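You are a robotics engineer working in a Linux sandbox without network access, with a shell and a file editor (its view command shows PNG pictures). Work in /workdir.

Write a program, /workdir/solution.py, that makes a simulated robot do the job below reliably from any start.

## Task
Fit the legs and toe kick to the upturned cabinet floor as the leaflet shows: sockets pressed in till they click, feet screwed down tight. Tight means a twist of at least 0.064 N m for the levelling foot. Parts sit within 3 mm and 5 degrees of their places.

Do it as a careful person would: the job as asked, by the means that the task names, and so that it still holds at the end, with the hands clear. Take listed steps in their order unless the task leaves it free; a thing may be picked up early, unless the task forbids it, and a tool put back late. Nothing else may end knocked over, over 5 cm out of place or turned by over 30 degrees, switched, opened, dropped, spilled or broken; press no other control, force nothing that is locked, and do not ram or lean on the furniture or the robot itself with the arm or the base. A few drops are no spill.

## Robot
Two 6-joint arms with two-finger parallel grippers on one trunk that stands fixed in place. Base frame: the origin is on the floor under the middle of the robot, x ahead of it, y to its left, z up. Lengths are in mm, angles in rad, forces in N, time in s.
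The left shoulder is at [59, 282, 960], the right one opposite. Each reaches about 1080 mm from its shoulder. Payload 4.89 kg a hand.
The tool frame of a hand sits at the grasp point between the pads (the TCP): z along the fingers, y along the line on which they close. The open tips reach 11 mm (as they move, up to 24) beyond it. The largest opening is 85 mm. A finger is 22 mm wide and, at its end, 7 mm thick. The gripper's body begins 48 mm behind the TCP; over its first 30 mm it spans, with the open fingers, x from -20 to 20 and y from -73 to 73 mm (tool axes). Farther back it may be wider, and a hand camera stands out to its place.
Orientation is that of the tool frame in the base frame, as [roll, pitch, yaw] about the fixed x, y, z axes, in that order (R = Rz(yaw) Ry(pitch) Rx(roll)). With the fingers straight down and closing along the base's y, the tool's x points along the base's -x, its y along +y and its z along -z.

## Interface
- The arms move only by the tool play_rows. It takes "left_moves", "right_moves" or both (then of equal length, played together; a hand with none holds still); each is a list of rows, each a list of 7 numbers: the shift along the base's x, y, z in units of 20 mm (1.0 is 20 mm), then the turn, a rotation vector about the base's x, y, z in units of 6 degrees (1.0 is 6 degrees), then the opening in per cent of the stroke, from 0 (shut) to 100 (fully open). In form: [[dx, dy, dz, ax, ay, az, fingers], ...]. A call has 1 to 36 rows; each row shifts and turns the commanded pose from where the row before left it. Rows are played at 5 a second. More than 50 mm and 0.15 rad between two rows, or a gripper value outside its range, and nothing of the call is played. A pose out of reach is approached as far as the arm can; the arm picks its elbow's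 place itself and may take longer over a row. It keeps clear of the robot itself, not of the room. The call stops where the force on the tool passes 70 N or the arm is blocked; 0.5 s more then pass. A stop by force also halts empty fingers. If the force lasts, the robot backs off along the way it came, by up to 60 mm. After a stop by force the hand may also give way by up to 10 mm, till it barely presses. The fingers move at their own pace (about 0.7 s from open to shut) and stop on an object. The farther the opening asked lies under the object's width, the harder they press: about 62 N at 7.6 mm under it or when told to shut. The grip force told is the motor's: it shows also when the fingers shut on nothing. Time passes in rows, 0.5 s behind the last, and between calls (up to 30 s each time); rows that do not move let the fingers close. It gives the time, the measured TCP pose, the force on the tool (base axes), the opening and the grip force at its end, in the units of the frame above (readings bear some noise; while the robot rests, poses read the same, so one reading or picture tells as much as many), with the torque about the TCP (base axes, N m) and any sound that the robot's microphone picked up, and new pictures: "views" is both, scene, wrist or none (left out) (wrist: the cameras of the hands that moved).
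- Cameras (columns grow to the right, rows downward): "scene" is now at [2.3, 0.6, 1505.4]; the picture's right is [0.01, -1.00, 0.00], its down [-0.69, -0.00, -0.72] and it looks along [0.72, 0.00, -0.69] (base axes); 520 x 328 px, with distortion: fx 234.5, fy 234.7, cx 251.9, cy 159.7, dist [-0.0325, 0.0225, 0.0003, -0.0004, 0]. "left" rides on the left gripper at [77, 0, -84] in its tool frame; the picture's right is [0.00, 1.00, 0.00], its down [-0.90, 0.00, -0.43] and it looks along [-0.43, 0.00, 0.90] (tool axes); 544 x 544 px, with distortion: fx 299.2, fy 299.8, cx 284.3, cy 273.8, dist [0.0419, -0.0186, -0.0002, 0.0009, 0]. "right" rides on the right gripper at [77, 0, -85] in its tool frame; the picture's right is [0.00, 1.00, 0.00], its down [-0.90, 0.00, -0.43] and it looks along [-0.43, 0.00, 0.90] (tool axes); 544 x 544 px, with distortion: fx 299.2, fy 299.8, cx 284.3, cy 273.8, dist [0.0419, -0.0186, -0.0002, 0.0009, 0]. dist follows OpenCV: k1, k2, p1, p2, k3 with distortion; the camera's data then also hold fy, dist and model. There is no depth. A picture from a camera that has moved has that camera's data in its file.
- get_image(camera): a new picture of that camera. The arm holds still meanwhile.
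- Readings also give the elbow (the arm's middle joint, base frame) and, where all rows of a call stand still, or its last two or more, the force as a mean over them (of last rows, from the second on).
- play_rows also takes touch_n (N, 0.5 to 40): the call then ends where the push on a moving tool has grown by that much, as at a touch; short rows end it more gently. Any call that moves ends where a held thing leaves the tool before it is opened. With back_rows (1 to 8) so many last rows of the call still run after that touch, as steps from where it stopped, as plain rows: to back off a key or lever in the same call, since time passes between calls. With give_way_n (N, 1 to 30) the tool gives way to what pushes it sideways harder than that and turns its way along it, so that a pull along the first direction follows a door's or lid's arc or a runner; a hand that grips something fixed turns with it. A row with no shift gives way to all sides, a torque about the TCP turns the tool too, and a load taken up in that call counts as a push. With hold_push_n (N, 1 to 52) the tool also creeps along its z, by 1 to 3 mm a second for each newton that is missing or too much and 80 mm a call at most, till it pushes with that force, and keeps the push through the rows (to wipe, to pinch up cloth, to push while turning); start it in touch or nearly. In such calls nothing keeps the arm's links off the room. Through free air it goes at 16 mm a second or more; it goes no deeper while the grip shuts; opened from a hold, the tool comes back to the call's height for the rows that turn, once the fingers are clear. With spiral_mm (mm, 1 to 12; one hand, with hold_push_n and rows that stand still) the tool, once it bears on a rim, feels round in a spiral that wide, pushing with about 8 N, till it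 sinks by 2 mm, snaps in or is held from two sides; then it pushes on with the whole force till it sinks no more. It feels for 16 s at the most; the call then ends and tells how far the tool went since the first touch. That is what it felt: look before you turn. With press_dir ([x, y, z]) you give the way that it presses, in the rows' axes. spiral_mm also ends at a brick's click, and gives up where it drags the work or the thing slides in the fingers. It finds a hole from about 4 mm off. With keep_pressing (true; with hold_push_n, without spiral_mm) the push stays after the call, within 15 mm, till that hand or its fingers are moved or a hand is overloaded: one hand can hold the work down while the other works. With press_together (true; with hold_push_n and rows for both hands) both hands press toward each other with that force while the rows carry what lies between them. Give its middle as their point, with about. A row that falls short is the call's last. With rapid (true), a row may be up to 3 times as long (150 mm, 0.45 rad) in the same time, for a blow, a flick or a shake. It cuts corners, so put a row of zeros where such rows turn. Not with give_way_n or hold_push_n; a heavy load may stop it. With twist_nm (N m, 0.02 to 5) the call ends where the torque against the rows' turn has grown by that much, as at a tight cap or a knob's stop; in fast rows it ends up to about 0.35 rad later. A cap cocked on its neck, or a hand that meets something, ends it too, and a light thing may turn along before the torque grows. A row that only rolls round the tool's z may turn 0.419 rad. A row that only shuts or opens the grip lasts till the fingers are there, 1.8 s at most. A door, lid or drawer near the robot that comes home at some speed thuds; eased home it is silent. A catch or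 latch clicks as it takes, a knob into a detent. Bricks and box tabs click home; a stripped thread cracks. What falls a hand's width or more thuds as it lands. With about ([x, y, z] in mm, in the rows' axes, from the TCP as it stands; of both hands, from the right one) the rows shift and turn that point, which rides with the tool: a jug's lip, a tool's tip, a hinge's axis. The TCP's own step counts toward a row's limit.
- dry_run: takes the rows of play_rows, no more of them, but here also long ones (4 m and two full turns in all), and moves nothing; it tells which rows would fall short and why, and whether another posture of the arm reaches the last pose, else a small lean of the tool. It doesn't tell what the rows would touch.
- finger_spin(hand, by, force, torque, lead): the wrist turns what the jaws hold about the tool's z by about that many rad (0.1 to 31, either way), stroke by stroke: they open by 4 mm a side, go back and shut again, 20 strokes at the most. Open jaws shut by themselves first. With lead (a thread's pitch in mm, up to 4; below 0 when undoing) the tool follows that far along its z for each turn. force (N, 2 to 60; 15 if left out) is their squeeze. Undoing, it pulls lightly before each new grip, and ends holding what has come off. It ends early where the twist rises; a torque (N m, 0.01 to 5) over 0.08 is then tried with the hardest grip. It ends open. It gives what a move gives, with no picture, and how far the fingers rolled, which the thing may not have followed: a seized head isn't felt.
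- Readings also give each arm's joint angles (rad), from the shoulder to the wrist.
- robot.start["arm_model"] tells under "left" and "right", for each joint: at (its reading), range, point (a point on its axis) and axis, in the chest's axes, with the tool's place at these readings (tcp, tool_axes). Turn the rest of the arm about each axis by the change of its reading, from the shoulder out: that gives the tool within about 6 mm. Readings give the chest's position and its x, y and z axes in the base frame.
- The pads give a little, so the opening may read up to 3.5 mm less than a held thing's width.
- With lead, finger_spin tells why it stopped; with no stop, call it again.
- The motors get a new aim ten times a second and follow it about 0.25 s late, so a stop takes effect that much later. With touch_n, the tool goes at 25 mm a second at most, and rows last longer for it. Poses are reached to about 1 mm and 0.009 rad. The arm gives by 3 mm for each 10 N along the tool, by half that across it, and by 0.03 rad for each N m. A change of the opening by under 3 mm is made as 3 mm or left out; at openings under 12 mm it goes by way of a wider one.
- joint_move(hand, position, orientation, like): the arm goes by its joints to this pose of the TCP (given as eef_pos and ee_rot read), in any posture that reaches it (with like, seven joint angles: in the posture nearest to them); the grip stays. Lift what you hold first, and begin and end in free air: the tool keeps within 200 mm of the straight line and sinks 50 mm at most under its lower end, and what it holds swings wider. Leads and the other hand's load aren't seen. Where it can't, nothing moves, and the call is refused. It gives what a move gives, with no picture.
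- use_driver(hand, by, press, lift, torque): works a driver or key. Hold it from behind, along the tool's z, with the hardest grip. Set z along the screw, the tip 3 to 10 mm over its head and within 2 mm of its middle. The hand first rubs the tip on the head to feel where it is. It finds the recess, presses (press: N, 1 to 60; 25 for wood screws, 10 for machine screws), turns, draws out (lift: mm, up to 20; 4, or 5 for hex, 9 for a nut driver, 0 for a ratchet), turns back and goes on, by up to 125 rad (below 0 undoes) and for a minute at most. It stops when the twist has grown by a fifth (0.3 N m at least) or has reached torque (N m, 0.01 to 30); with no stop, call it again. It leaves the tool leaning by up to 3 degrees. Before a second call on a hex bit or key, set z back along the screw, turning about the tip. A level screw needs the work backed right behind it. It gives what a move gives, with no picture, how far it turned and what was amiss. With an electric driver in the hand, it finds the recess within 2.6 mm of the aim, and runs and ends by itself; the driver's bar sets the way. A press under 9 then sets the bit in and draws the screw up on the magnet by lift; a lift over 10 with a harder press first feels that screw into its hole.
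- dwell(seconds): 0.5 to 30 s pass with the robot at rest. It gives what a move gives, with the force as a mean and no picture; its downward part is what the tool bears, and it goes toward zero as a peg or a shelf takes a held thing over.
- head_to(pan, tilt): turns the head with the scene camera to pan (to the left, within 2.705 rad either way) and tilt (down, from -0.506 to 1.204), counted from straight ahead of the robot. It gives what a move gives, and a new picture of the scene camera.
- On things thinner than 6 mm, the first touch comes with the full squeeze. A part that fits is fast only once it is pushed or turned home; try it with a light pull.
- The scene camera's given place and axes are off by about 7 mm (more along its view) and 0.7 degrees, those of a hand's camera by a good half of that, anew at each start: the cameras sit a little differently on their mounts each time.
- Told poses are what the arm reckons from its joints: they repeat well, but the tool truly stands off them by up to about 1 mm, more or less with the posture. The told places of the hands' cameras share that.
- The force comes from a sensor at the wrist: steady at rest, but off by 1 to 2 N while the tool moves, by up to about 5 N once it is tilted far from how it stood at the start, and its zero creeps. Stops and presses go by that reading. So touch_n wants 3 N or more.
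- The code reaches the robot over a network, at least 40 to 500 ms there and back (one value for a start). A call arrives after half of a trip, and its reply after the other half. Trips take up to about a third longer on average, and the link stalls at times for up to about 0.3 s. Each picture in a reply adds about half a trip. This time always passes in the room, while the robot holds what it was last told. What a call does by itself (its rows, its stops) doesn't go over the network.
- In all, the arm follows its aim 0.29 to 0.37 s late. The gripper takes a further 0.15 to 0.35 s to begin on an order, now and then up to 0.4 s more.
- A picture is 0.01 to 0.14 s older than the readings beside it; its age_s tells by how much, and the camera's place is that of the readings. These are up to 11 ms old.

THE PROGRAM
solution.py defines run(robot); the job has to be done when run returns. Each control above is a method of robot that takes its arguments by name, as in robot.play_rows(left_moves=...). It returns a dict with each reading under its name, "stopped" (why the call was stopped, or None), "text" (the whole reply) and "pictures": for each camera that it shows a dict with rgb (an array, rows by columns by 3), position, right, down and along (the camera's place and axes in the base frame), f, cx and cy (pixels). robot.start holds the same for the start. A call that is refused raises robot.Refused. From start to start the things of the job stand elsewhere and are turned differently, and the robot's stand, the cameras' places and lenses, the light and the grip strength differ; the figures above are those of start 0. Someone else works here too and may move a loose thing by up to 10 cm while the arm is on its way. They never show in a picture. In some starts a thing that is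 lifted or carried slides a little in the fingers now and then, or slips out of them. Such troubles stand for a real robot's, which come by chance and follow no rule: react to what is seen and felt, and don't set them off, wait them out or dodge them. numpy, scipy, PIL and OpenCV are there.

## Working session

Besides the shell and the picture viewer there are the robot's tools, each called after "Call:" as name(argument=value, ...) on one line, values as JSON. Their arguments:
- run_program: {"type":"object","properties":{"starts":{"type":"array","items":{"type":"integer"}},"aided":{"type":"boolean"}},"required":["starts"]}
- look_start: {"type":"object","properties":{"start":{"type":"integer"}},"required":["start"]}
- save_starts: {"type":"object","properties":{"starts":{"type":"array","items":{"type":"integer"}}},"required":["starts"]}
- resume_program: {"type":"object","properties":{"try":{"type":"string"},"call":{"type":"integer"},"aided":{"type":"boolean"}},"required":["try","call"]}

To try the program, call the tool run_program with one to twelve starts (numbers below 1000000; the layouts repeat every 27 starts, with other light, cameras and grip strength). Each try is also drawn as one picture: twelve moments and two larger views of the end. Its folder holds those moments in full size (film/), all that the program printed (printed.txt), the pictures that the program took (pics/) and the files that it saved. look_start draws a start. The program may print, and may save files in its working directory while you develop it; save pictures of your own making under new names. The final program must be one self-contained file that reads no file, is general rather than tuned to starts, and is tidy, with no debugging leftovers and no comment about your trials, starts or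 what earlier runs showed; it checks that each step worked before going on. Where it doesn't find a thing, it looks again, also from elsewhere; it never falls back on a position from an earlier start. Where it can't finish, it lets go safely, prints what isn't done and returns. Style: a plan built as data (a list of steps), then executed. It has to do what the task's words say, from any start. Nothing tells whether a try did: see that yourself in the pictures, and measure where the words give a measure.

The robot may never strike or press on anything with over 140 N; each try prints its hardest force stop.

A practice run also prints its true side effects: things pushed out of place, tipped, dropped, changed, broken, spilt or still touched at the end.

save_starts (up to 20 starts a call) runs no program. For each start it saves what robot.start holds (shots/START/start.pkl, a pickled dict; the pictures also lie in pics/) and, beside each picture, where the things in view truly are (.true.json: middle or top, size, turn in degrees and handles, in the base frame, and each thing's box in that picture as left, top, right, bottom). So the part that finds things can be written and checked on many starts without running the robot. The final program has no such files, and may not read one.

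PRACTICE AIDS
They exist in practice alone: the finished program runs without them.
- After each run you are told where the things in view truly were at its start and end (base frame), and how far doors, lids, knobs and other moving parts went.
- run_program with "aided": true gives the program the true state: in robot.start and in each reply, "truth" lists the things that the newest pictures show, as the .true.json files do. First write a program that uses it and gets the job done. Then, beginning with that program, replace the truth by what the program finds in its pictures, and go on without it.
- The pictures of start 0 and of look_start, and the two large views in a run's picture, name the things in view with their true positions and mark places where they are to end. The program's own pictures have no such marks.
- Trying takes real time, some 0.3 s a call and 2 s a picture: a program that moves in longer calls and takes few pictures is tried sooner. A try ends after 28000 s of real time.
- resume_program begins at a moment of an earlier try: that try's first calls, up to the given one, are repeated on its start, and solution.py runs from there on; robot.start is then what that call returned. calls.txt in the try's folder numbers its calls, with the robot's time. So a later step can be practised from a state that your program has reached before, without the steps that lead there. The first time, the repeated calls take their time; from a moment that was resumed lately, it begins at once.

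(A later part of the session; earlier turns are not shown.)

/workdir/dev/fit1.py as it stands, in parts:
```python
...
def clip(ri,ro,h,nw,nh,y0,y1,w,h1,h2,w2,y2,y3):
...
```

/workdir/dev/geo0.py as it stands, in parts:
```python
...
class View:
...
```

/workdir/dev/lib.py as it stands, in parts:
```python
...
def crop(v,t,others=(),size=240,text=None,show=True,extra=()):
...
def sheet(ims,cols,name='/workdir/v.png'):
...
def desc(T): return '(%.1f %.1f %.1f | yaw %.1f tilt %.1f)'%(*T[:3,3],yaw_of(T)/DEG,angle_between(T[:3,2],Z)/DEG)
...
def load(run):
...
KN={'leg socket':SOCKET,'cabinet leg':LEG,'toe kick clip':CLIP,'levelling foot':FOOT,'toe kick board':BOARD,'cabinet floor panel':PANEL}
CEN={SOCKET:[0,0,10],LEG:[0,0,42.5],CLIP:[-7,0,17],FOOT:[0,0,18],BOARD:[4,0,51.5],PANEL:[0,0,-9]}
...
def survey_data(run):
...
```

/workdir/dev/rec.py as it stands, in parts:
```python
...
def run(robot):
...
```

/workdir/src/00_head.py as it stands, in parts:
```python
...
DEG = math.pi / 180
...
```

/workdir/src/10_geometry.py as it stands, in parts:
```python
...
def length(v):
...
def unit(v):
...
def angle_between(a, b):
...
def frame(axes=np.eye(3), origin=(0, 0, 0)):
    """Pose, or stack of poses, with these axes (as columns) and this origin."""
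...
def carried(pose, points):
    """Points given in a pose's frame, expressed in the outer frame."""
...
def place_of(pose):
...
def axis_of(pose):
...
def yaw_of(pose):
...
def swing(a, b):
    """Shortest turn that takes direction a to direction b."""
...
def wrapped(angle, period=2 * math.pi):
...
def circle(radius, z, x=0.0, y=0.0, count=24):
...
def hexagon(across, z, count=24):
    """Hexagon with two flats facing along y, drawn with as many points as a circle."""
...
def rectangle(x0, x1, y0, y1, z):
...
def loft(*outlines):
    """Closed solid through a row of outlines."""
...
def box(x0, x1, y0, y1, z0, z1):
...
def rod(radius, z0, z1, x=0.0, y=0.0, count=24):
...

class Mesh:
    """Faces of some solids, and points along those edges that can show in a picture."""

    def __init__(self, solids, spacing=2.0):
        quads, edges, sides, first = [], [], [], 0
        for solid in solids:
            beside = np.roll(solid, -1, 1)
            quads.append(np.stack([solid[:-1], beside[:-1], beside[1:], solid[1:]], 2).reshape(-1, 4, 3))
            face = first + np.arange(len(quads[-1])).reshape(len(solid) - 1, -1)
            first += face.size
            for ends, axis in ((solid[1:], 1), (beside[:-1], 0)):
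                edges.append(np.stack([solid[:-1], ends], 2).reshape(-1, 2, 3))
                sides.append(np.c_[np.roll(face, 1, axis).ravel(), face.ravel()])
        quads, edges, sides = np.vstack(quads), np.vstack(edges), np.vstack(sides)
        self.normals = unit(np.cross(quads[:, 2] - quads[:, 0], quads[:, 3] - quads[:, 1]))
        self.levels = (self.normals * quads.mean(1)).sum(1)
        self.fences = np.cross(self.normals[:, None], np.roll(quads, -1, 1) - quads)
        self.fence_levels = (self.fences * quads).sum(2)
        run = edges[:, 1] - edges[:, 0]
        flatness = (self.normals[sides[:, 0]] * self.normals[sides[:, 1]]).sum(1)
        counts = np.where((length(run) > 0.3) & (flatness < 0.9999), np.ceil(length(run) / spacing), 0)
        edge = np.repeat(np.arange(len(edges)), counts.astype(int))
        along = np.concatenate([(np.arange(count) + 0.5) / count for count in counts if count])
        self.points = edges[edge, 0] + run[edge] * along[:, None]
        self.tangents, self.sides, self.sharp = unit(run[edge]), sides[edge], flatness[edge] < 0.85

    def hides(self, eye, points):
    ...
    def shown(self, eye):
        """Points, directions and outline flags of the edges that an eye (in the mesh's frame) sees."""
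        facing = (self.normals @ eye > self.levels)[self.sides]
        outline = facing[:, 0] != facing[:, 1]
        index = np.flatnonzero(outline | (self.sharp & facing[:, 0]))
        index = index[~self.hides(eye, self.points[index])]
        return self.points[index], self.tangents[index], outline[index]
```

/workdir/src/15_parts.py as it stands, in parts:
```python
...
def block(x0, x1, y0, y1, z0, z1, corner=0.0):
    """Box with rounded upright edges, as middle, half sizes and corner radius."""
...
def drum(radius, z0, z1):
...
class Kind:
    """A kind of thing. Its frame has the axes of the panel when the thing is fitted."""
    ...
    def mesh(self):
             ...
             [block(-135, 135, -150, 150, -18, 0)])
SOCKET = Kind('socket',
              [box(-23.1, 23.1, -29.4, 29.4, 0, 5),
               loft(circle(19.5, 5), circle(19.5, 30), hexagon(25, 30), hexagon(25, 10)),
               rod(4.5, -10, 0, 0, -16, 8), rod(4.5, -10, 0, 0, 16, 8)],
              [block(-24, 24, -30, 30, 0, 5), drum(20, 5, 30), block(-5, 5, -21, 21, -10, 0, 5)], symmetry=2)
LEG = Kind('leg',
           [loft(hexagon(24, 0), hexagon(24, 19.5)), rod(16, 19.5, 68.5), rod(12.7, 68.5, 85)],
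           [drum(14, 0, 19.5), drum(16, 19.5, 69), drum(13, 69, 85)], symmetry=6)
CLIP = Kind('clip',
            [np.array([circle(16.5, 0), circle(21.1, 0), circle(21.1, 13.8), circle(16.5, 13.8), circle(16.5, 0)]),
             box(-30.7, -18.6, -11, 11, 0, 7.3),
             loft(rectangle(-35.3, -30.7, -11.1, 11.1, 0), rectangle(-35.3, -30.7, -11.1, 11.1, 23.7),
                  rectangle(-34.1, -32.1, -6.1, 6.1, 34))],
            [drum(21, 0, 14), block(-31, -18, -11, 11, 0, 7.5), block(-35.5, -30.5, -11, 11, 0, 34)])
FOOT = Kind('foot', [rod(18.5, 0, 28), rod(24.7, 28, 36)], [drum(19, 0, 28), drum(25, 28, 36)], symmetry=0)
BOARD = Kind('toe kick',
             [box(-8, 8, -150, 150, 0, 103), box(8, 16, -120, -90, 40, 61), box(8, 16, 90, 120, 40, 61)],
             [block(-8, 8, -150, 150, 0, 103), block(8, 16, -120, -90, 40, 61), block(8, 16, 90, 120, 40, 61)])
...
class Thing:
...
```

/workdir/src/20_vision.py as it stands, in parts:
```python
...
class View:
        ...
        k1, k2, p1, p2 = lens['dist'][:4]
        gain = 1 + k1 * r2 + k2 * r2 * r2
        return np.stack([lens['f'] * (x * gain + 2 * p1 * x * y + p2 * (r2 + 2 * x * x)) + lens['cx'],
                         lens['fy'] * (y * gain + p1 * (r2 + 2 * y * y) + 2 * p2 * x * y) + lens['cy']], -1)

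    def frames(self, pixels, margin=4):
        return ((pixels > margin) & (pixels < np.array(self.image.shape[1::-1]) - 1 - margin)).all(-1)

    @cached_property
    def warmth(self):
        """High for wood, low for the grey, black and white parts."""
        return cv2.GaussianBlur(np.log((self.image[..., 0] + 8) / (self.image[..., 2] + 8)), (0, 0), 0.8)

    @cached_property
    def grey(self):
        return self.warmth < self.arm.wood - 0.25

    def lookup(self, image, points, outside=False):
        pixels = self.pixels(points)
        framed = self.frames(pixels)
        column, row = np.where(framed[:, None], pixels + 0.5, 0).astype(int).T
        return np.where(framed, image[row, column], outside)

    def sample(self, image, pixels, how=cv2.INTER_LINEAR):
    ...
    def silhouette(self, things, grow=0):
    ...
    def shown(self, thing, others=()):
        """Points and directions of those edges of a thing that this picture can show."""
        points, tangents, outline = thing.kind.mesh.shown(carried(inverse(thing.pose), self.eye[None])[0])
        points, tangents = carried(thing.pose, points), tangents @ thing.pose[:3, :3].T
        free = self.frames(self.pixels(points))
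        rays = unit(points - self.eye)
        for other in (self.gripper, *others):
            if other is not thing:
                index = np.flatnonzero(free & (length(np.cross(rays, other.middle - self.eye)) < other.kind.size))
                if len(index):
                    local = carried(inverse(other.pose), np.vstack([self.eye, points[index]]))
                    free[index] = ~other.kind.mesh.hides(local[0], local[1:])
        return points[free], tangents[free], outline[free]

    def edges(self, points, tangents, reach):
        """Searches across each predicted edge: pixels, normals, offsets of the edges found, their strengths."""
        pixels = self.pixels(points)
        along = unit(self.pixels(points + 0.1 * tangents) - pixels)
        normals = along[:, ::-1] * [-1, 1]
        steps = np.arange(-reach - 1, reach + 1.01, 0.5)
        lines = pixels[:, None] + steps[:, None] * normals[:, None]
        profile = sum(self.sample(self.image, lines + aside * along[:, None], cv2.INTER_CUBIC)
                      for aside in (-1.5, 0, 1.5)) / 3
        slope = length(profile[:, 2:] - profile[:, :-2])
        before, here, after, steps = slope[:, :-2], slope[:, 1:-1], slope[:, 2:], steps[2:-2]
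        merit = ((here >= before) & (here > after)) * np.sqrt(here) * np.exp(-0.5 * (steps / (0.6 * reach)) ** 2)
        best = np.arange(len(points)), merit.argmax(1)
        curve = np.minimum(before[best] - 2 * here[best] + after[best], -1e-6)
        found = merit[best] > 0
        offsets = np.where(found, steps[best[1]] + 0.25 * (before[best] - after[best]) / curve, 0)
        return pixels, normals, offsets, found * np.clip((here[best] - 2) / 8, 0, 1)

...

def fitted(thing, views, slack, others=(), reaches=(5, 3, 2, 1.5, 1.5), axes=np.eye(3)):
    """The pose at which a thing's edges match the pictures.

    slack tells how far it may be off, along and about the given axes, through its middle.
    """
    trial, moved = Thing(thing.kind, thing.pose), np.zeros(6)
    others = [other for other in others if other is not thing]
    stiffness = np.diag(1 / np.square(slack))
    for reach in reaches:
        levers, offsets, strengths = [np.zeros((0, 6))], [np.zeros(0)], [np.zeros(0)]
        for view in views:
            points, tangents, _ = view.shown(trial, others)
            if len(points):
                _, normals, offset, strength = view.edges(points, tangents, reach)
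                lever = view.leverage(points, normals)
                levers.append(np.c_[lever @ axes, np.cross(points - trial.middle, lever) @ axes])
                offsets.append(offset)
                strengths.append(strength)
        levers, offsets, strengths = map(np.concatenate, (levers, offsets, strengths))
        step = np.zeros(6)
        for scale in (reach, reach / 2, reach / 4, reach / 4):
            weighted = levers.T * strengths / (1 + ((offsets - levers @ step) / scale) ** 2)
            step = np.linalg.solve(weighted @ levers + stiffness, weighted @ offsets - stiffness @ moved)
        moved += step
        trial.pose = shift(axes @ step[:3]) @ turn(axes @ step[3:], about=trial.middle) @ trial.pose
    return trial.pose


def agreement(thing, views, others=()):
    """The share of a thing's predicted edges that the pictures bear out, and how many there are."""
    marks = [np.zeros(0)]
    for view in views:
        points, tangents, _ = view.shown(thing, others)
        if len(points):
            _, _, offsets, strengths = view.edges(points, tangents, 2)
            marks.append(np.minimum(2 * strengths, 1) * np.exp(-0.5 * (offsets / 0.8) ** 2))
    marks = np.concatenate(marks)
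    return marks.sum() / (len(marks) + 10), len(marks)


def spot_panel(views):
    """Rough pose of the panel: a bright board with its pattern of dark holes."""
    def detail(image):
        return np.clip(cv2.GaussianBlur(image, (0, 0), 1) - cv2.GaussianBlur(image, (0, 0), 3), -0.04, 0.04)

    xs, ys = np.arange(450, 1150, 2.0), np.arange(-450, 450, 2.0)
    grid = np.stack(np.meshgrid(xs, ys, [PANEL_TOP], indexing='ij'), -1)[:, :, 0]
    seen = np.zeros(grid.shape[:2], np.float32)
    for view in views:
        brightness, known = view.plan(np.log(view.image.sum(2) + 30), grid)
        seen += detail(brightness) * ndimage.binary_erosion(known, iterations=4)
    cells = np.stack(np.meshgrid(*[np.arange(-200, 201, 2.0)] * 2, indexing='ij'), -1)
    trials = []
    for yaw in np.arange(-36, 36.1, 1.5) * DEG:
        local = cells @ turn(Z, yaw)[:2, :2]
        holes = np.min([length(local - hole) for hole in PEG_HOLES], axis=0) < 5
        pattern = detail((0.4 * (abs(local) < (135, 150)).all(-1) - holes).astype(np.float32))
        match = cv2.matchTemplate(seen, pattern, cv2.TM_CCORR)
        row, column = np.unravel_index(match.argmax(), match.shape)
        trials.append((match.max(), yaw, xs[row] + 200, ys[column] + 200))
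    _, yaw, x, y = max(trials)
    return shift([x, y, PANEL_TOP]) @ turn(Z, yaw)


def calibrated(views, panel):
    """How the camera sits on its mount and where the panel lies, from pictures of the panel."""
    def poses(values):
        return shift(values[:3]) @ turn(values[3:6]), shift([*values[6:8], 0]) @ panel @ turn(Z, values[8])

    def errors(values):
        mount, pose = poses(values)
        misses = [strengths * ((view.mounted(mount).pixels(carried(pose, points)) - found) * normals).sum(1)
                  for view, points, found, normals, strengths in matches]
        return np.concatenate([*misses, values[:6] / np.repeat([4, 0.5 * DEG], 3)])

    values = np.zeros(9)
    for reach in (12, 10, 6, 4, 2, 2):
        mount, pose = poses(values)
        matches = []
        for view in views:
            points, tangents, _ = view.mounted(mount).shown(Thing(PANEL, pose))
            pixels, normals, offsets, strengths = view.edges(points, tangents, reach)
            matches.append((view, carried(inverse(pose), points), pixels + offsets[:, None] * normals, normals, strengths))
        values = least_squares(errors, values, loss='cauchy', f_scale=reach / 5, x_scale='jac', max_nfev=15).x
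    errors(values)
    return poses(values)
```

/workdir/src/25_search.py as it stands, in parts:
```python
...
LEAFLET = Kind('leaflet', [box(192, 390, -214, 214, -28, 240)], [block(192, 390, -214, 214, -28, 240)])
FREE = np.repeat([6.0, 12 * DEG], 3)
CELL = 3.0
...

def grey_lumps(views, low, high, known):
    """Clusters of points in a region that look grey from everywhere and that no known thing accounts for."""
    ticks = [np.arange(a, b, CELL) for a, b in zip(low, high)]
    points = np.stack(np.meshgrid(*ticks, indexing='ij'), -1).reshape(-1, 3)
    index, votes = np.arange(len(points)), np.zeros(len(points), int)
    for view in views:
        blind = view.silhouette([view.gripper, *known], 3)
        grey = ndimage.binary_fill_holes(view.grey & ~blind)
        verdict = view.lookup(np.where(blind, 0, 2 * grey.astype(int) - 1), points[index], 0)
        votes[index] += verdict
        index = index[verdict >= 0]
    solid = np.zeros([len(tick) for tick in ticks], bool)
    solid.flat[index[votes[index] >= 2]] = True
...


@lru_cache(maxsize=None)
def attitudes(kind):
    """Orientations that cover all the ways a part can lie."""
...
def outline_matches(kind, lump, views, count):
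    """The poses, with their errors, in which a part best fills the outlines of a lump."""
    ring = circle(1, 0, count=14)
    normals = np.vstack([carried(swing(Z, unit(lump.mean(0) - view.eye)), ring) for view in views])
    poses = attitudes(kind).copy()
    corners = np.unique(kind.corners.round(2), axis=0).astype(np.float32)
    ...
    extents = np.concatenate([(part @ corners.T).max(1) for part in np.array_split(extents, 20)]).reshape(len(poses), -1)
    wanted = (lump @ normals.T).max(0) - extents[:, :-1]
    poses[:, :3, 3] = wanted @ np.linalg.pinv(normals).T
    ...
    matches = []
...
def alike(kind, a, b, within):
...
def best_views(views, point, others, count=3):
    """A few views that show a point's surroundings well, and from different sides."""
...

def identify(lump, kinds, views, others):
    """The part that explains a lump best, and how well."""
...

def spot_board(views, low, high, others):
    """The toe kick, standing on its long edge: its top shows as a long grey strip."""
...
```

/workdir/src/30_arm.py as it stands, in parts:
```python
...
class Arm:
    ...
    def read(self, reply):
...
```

View /workdir/v.png

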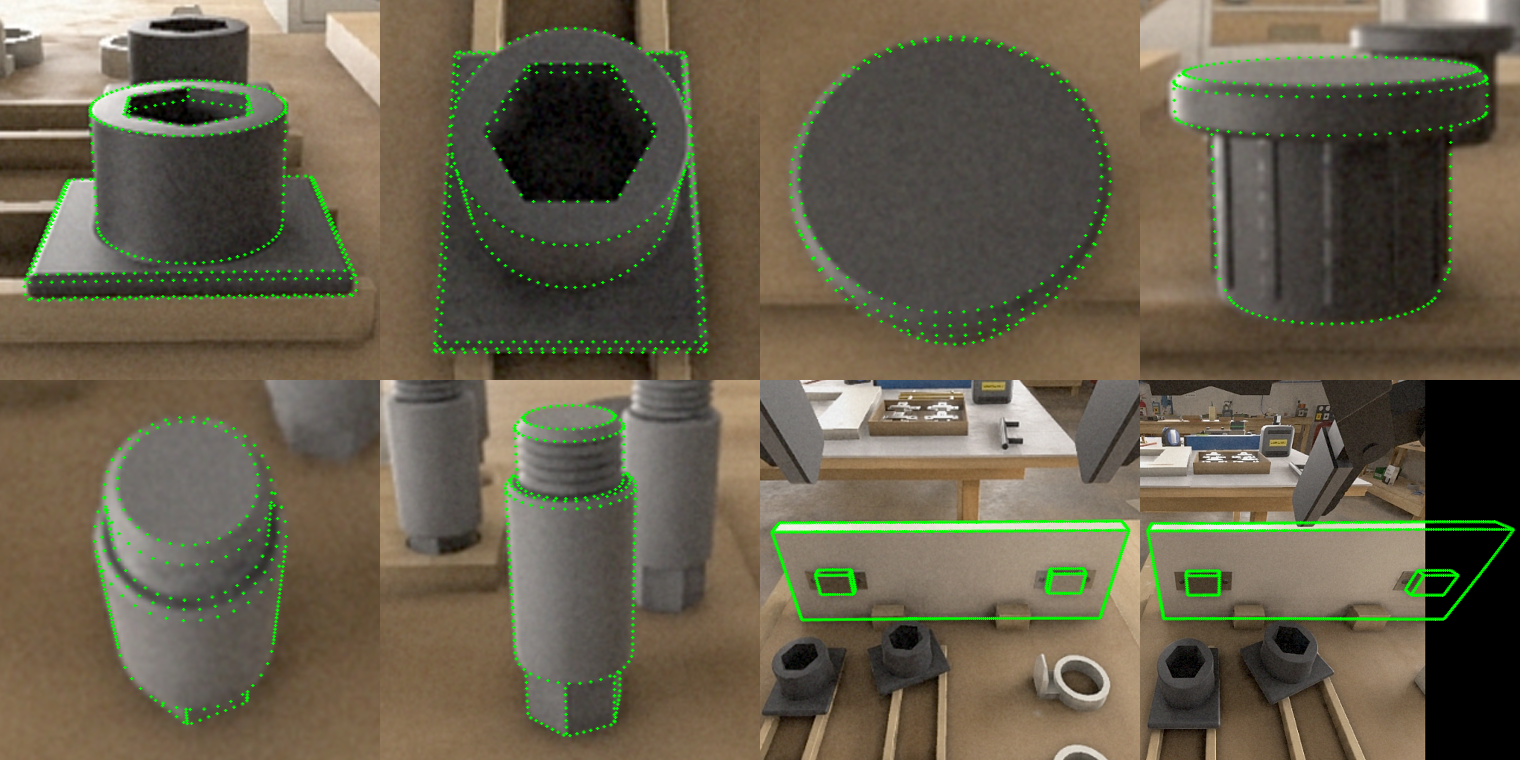

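```bash
cd /workdir && python - <<'E'
s=open('src/15_parts.py').read()
a=s.index("SOCKET = Kind("); b=s.index("CLIP = Kind(")
s=s[:a]+'''SOCKET = Kind('socket',
              [loft(*(rectangle(-24 + cut, 24 - cut, -30 + cut, 30 - cut, z)
                      for cut, z in ((1, 0), (0, 1), (0, 4), (1, 5)))),
               loft(circle(19.5, 5), circle(19.5, 30), hexagon(24.8, 30), hexagon(33, 29)),
               rod(4.5, -10, 0, 0, -16, 8), rod(4.5, -10, 0, 0, 16, 8)],
              [block(-24, 24, -30, 30, 0, 5), drum(20, 5, 30), block(-5, 5, -21, 21, -10, 0, 5)], symmetry=2)
LEG = Kind('leg',
           [loft(hexagon(24, 0.5), hexagon(24, 19.7)), lathed((16, 19.7), (16, 67.3), (14.7, 68.6)),
            lathed((13, 68.6), (13, 82.5), (10.8, 84.7))],
           [drum(14, 0, 19.5), drum(16, 19.5, 69), drum(13, 69, 85)], symmetry=6)
'''+s[b:]
s=s.replace("FOOT = Kind('foot', [rod(18.5, 0, 28), rod(24.7, 28, 36)], [drum(19, 0, 28), drum(25, 28, 36)], symmetry=0)",
"""FOOT = Kind('foot',
            [lathed((17.8, 0), (19.3, 4), (19.3, 29)), lathed((25, 29), (25, 34.5), (23.4, 36))],
            [drum(20, 0, 29), drum(25, 29, 36)], symmetry=0)""")
s=s.replace("[box(-8, 8, -150, 150, 0, 103), box(8, 16, -120, -90, 40, 61), box(8, 16, 90, 120, 40, 61)]","[box(-7.8, 7.8, -149.7, 149.7, 0, 103), box(7.8, 15.5, -120, -90, 40, 62.5), box(7.8, 15.5, 90, 120, 40, 62.5)]").replace("40, 61)","40, 63)")
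open('src/15_parts.py','w').write(s)
s=open('src/10_geometry.py').read()
s=s.replace('''class Mesh:''','''def lathed(*profile):
    return loft(*(circle(radius, z) for radius, z in profile))


class Mesh:''')
s=s.replace("        self.tangents, self.sides, self.sharp = unit(run[edge]), sides[edge], flatness[edge] < 0.85",
"        self.tangents, self.sides = unit(run[edge]), sides[edge]\n        self.creases = np.select([flatness < 0.55, flatness < 0.85], [0.8, 0.3])[edge]")
s=s.replace('''        """Points, directions and outline flags of the edges that an eye (in the mesh's frame) sees."""
        facing = (self.normals @ eye > self.levels)[self.sides]
        outline = facing[:, 0] != facing[:, 1]
        index = np.flatnonzero(outline | (self.sharp & facing[:, 0]))
        index = index[~self.hides(eye, self.points[index])]
        return self.points[index], self.tangents[index], outline[index]''','''        """Points, directions and weights (1 on an outline) of the edges seen from a point of the mesh's frame."""
        facing = (self.normals @ eye > self.levels)[self.sides]
        weights = np.where(facing[:, 0] != facing[:, 1], 1.0, self.creases * facing[:, 0])
        index = np.flatnonzero(weights)
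        index = index[~self.hides(eye, self.points[index])]
        return self.points[index], self.tangents[index], weights[index]''')
open('src/10_geometry.py','w').write(s)
s=open('src/20_vision.py').read()
s=s.replace("points, tangents, outline = thing.kind.mesh.shown","points, tangents, weights = thing.kind.mesh.shown").replace("tangents[free], outline[free]","tangents[free], weights[free]")
s=s.replace("def edges(self, points, tangents, reach):","def edges(self, points, tangents, reach, rough=False):")
s=s.replace("""        profile = sum(self.sample(self.image, lines + aside * along[:, None], cv2.INTER_CUBIC)
                      for aside in (-1.5, 0, 1.5)) / 3
""","""        image, how = (self.cutout, cv2.INTER_LINEAR) if rough else (self.image, cv2.INTER_CUBIC)
        profile = np.atleast_3d(sum(self.sample(image, lines + aside * along[:, None], how) for aside in (-1.5, 0, 1.5)) / 3)
""")
s=s.replace('''    def lookup(self''','''    @cached_property
    def cutout(self):
        """The grey things alone, without the edges inside them or those of the wood."""
        return (100 * np.clip((self.arm.wood - 0.15 - self.warmth) / 0.2, 0, 1)).astype(np.float32)

    def lookup(self''')
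s=s.replace("reaches=(5, 3, 2, 1.5, 1.5), axes=np.eye(3)):","reaches=(5, 3, 2, 1.5, 1.5), axes=np.eye(3), rough=False):")
s=s.replace("""            points, tangents, _ = view.shown(trial, others)
            if len(points):
                _, normals, offset, strength = view.edges(points, tangents, reach)
""","""            points, tangents, weights = view.shown(trial, others)
            if len(points):
                _, normals, offset, strength = view.edges(points, tangents, reach, rough)
""").replace("strengths.append(strength)","strengths.append(strength * (weights == 1 if rough else weights))")
a=s.index("    marks = [np.zeros(0)]"); b=s.index("def spot_panel")
s=s[:a]+'''    borne = total = 0.0
    for view in views:
        points, tangents, weights = view.shown(thing, others)
        if len(points):
            _, _, offsets, strengths = view.edges(points, tangents, 2)
            borne += weights @ (np.minimum(2 * strengths, 1) * np.exp(-0.5 * (offsets / 0.9) ** 2))
            total += weights.sum()
    return borne / (total + 8), total


'''+s[b:]
open('src/20_vision.py','w').write(s)

s=open('src/25_search.py').read()
a=s.index("def grey_lumps"); b=s.index("@lru_cache(maxsize=None)\ndef attitudes")
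s=s[:a]+'''def grey_votes(views, points, known):
    """In how many views each point looks grey with no known thing to account for it; 0 if any shows wood."""
    index, votes = np.arange(len(points)), np.zeros(len(points), int)
    for view in views:
        blind = view.silhouette([view.gripper, *known], 3)
        grey = ndimage.binary_fill_holes(view.grey & ~blind)
        verdict = view.lookup(np.where(blind, 0, 2 * grey.astype(int) - 1), points[index], 0)
        votes[index] = (votes[index] + verdict) * (verdict >= 0)
        index = index[verdict >= 0]
    return votes


def grey_lumps(views, low, high, known):
    """Clusters of such points in a region, the surest first."""
    ticks = [np.arange(a, b, CELL) for a, b in zip(low, high)]
    points = np.stack(np.meshgrid(*ticks, indexing='ij'), -1).reshape(-1, 3)
    votes = grey_votes(views, points, known)
    solid = ndimage.binary_opening(votes.reshape([len(tick) for tick in ticks]) >= 2, np.ones((2, 2, 1)))
    labels = ndimage.label(solid, np.ones((3, 3, 3)))[0].ravel()
    sizes = np.bincount(labels, (labels > 0) * votes)
    return [points[labels == label] for label in np.argsort(-sizes) if sizes[label] > 300]


'''+s[b:]
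s=s.replace("""    normals = np.vstack([carried(swing(Z, unit(lump.mean(0) - view.eye)), ring) for view in views])
""","""    normals = [carried(swing(Z, unit(lump.mean(0) - view.eye)), ring) for view in views]
    bounds = np.concatenate([(lump[view.lookup(view.grey, lump)] @ some.T).max(0, initial=-1e4) for view, some in zip(views, normals)])
    normals = np.vstack(normals)
""").replace("wanted = (lump @ normals.T).max(0) - extents[:, :-1]","wanted = bounds - extents[:, :-1]")
s=s.replace("""    matches = []
    for index in np.argsort(errors)[:150]:
        if len(matches) < count and not any(alike(kind, poses[index], pose, 25 * DEG) for _, pose in matches):
            matches.append((errors[index], poses[index]))
""","""    errors += 0.6 * np.minimum(angle_between(axis_of(poses), Z) / (40 * DEG), 1)
    order = np.argsort(errors)
    matches = []
    for index in np.r_[order[poses[order, 2, 2] > 0.999][:1], order[:150]]:
        if len(matches) < count and not any(alike(kind, poses[index], pose, 20 * DEG) for _, pose in matches):
            matches.append((errors[index], poses[index]))
""")
a=s.index("def identify"); b=s.index("def spot_board")
s=s[:a]+'''def settled(thing, views, others):
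    """A roughly placed part fitted to the pictures, and how well they bear it out."""
    thing = Thing(thing.kind, fitted(thing, views, FREE, others, reaches=(9, 6, 4), rough=True))
    thing.pose = fitted(thing, views, FREE, others, reaches=(4, 3, 2, 1.5))
    return agreement(thing, views, others)[0], thing


def identify(lump, kinds, views, others):
    """The part that explains a lump best, and how well."""
    views = best_views(views, lump.mean(0), others, 4)
    if len(views) < 2:
        return None, 0
    matches = [(error, kind, pose) for kind in kinds for error, pose in outline_matches(kind, lump, views, 6)]
    matches.sort(key=lambda match: match[0])
    best, merit = None, 0
    for error, kind, pose in matches[:12]:
        score, thing = settled(Thing(kind, pose), views, others)
        TRACE.append((error, kind.name, desc(pose), desc(thing.pose), score, thing))
        if score > merit:
            best, merit = thing, score
    return best, merit


'''+s[b:]
open('src/25_search.py','w').write(s)
E
cat > dev/t3.py <<'E'
exec(open('/workdir/dev/lib.py').read())
ims=[]; TRACE=[]
for st in map(int,sys.argv[1:]):
    D,T=survey_data(f'010_start{st}')
    for side,(V,panel,m) in D.items():
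        s=1 if side=='left' else -1; c=place_of(panel); known=[Thing(LEAFLET,panel)]
        low=np.array([c[0]-230,min(c[1]+s*140,c[1]+s*560),743]); high=np.array([c[0]+350,max(c[1]+s*140,c[1]+s*560),850])
        V=V[2:]; t0=time.time()
        if s>0:
            b,mer=spot_board(V,low,high,known)
            if b: known.append(b)
        t0=time.time(); L=grey_lumps(V,low,high,known); print(st,side,len(L),'lumps %.1fs'%(time.time()-t0))
        for l in L:
            l=l[grey_votes(V,l,known)>=2]
            if len(l)<250 or l[:,2].min()>785: continue
            TRACE.clear(); t0=time.time(); th,mer=identify(l,[SOCKET,LEG,CLIP,FOOT],V,known); dt=time.time()-t0
            if th is None: print('   none',len(l),l.mean(0)); continue
            cen=carried(th.pose,np.array([CEN[th.kind]],float))[0]
            t=min(T,key=lambda t:length(cen-t['centre'])); per=360/(th.kind.symmetry or 1e9)
            same=[i for i,x in enumerate(TRACE) if x[5].kind is th.kind and angle_between(axis_of(x[5].pose),axis_of(th.pose))<8*DEG and length(x[5].middle-th.middle)<3]
            rest=[x[4] for i,x in enumerate(TRACE) if i not in same]
            print('  ',len(l),th.kind.name,'%.2f vs %.2f'%(mer,max(rest+[0])),same[:3],'e%.1f'%(TRACE[same[0]][0]-TRACE[0][0]),'' if KN[t['name']] is th.kind else 'WRONG '+t['name'],(cen-t['centre']).round(1),'tilt %.0f/%d'%(angle_between(axis_of(th.pose),Z)/DEG,t['tilt']),'dy %.0f'%wrapped(yaw_of(th.pose)/DEG-t['yaw']-90,per))
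            ims.append(crop(best_views(V,th.middle,known)[0],th,known,200,'%d %s %.2f'%(st,th.kind.name,mer)))
            if mer>0.5: known.append(th)
sheet(ims,10)
E
time python dev/t3.py 1 13 17
```

```text
1 left 7 lumps 0.7s
   4103 socket 0.74 vs 0.47 [0, 1, 2] e0.0  [-0.5 -2.2  0.1] tilt 2/2 dy -0
   4506 socket 0.69 vs 0.38 [0, 2] e0.0  [ 0.2 -2.6 -0.3] tilt 1/0 dy 0
   5088 socket 0.79 vs 0.57 [0, 8, 10] e0.0  [-0.  -2.3 -0.6] tilt 1/0 dy 0
   2003 clip 0.85 vs 0.77 [2, 4, 5] e0.1  [-1.  -1.8  0.7] tilt 1/0 dy 1
   4947 socket 0.75 vs 0.51 [0, 1, 2] e0.0  [-0.2 -2.2 -0.3] tilt 2/1 dy 0
   1768 clip 0.86 vs 0.60 [1, 2, 4] e0.7  [ 0.6 -2.4  0.4] tilt 0/0 dy 0
1 right 9 lumps 0.6s
   3481 foot 0.65 vs 0.34 [0, 2, 3] e0.0  [ 0.   0.  -0.2] tilt 1/0 dy -0
   4573 leg 0.69 vs 0.61 [0] e0.0  [-1.3 -0.4  2.1] tilt 2/0 dy 4
   2951 foot 0.63 vs 0.44 [5] e0.3  [-0.1 -1.2 -0. ] tilt 2/0 dy 0
   3006 foot 0.61 vs 0.30 [0, 1, 3] e0.0  [-0.2  0.  -0.5] tilt 5/0 dy -0
   2493 leg 0.60 vs 0.57 [0] e0.0  [ 0.6 -0.4 -1.4] tilt 0/0 dy 25
   3305 foot 0.64 vs 0.32 [0, 2, 3] e0.0  [ 1.2 -0.3 -1.2] tilt 2/0 dy 0
   2311 leg 0.62 vs 0.55 [0, 10] e0.0  [ 1.  -0.4 -0.4] tilt 1/0 dy 6
   2738 leg 0.66 vs 0.58 [0] e0.0  [ 0.4 -0.4  0. ] tilt 0/0 dy 3
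13 left 10 lumps 0.7s
   3814 socket 0.71 vs 0.36 [0, 1, 3] e0.0  [-0.1  0.7 -0. ] tilt 1/0 dy -1
   4301 socket 0.72 vs 0.44 [0, 1] e0.0  [ 0.5  0.5 -0.7] tilt 27/26 dy 1
   4229 socket 0.71 vs 0.36 [0, 1, 3] e0.0  [-0.3  0.4 -0.3] tilt 2/0 dy 0
   4166 socket 0.71 vs 0.39 [2, 3] e0.4  [ 0.2  0.7 -0.5] tilt 0/0 dy -0
   3209 clip 0.85 vs 0.73 [0, 1, 5] e0.0  [-0.1  1.3  0.3] tilt 17/17 dy -0
   1029 clip 0.69 vs 0.50 [5] e1.5  [-1.8 -0.9  1.1] tilt 1/0 dy 22
13 right 8 lumps 0.5s
   3731 foot 0.70 vs 0.49 [0, 2, 4] e0.0  [ 1.1 -0.   0.1] tilt 1/0 dy 0
   3077 leg 0.77 vs 0.66 [0, 8] e0.0  [1.3 0.8 0.2] tilt 90/90 dy 29
   2552 leg 0.77 vs 0.63 [0] e0.0  [1.2 0.6 0.3] tilt 0/0 dy 0
   3213 foot 0.78 vs 0.34 [0, 1, 2] e0.0  [ 1.2  0.4 -0.3] tilt 1/0 dy 0
   3047 foot 0.79 vs 0.37 [0, 1, 3] e0.0  [1.  0.1 0.1] tilt 1/0 dy 0
   3983 foot 0.82 vs 0.43 [0, 3, 4] e0.0  [1.5 0.4 0.3] tilt 1/0 dy -0
   2365 leg 0.76 vs 0.66 [0, 10] e0.0  [1.3 0.4 0. ] tilt 0/0 dy -2
   3086 leg 0.74 vs 0.64 [0] e0.0  [1.2 0.5 0. ] tilt 0/0 dy -1
17 left 6 lumps 0.7s
   3834 socket 0.70 vs 0.32 [0, 1, 2] e0.0  [-0.  -0.3 -0.5] tilt 4/4 dy -0
   4907 socket 0.69 vs 0.45 [0, 3] e0.0  [ 0.1 -1.1 -0.4] tilt 0/0 dy 0
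   4002 socket 0.74 vs 0.38 [0, 1, 2] e0.0  [ 0.3 -0.8  0.1] tilt 24/23 dy -2
   2077 clip 0.81 vs 0.73 [0, 1, 2] e0.0  [ 0.  -0.7  0.8] tilt 1/0 dy 0
   1518 clip 0.78 vs 0.48 [0, 1, 2] e0.0  [ 0.4 -0.7  0.6] tilt 0/0 dy -0
   3887 socket 0.78 vs 0.41 [5, 7, 10] e0.2  [ 0.9 -1.  -0.8] tilt 51/50 dy -0
17 right 10 lumps 0.6s
   2844 foot 0.67 vs 0.37 [0, 1, 2] e0.0  [ 1.1  0.4 -0.5] tilt 2/0 dy 0
   3144 foot 0.69 vs 0.40 [0, 1, 3] e0.0  [ 0.6  0.2 -0.6] tilt 1/0 dy 0
   3096 leg 0.71 vs 0.64 [2] e0.6  [-0.   0.2  1.1] tilt 2/0 dy -10
   4149 foot 0.78 vs 0.38 [0, 1, 2] e0.0  [ 1.4  0.3 -0.4] tilt 2/0 dy -0
   2295 leg 0.73 vs 0.63 [0] e0.0  [1.2 0.5 0. ] tilt 0/0 dy 0
   3515 foot 0.75 vs 0.47 [0, 2, 3] e0.0  [ 0.9  0.4 -1.1] tilt 5/0 dy -0
   3186 leg 0.81 vs 0.68 [1, 8] e0.7  [ 0.7 -0.   0.7] tilt 89/90 dy -4
   2872 leg 0.81 vs 0.67 [0] e0.0  [ 0.9  0.5 -0.5] tilt 0/0 dy 2
real	1m27.150s
user	1m35.971s
sys	0m0.737s
```

```bash
cd /workdir
cat > dev/t5.py <<'E'
from geo0 import *
import geo0
L={}
exec(open('/workdir/dev/lib.py').read(),L)
def gv(v):
    w=geo0.View(v.picture); w.R=v.pose[:3,:3]; w.c=v.eye; return w
ims=[]
D,T=L['survey_data']('010_start20')
V,panel,m=D['left']; p=list(panel[:3,3])+[0,0,L['yaw_of'](panel)]
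def rails(x1,x2,g,w,y0,y1,h): return [box(x+s*g-w,x+s*g+w,y0,y1,-18,-18+h) for x in (x1,x2) for s in (-1,1)]
def stands(x,w,y0,y1,y2,y3,h): return [box(s*x-w,s*x+w,a,b,-18,-18+h) for s in (-1,1) for a,b in ((y0,y1),(y2,y3))]
def show(v,solids,panel):
    t=L['Thing'](L['Kind']('k',solids,[]),panel); t.kind.__dict__['mesh']=L['Mesh'](solids,4); return L['draw'](v,[t],1)
K=rails(-115,-25,17,3,193,352,10)+stands(60,15,385,396,414,425,22)+[box(-175,175,-440,440,-28,-18),box(35,150,-345,-215,-18,-6),box(194,386,-210,210,-28,237)]
ims=[show(V[i],K,panel) for i in (4,8,6)]
V,panel,m=D['right']
ims+=[show(V[i],K,panel) for i in (1,6,7)]
sheet(ims,3)
E
cd dev && python t5.py
```

```text
(no output)
```

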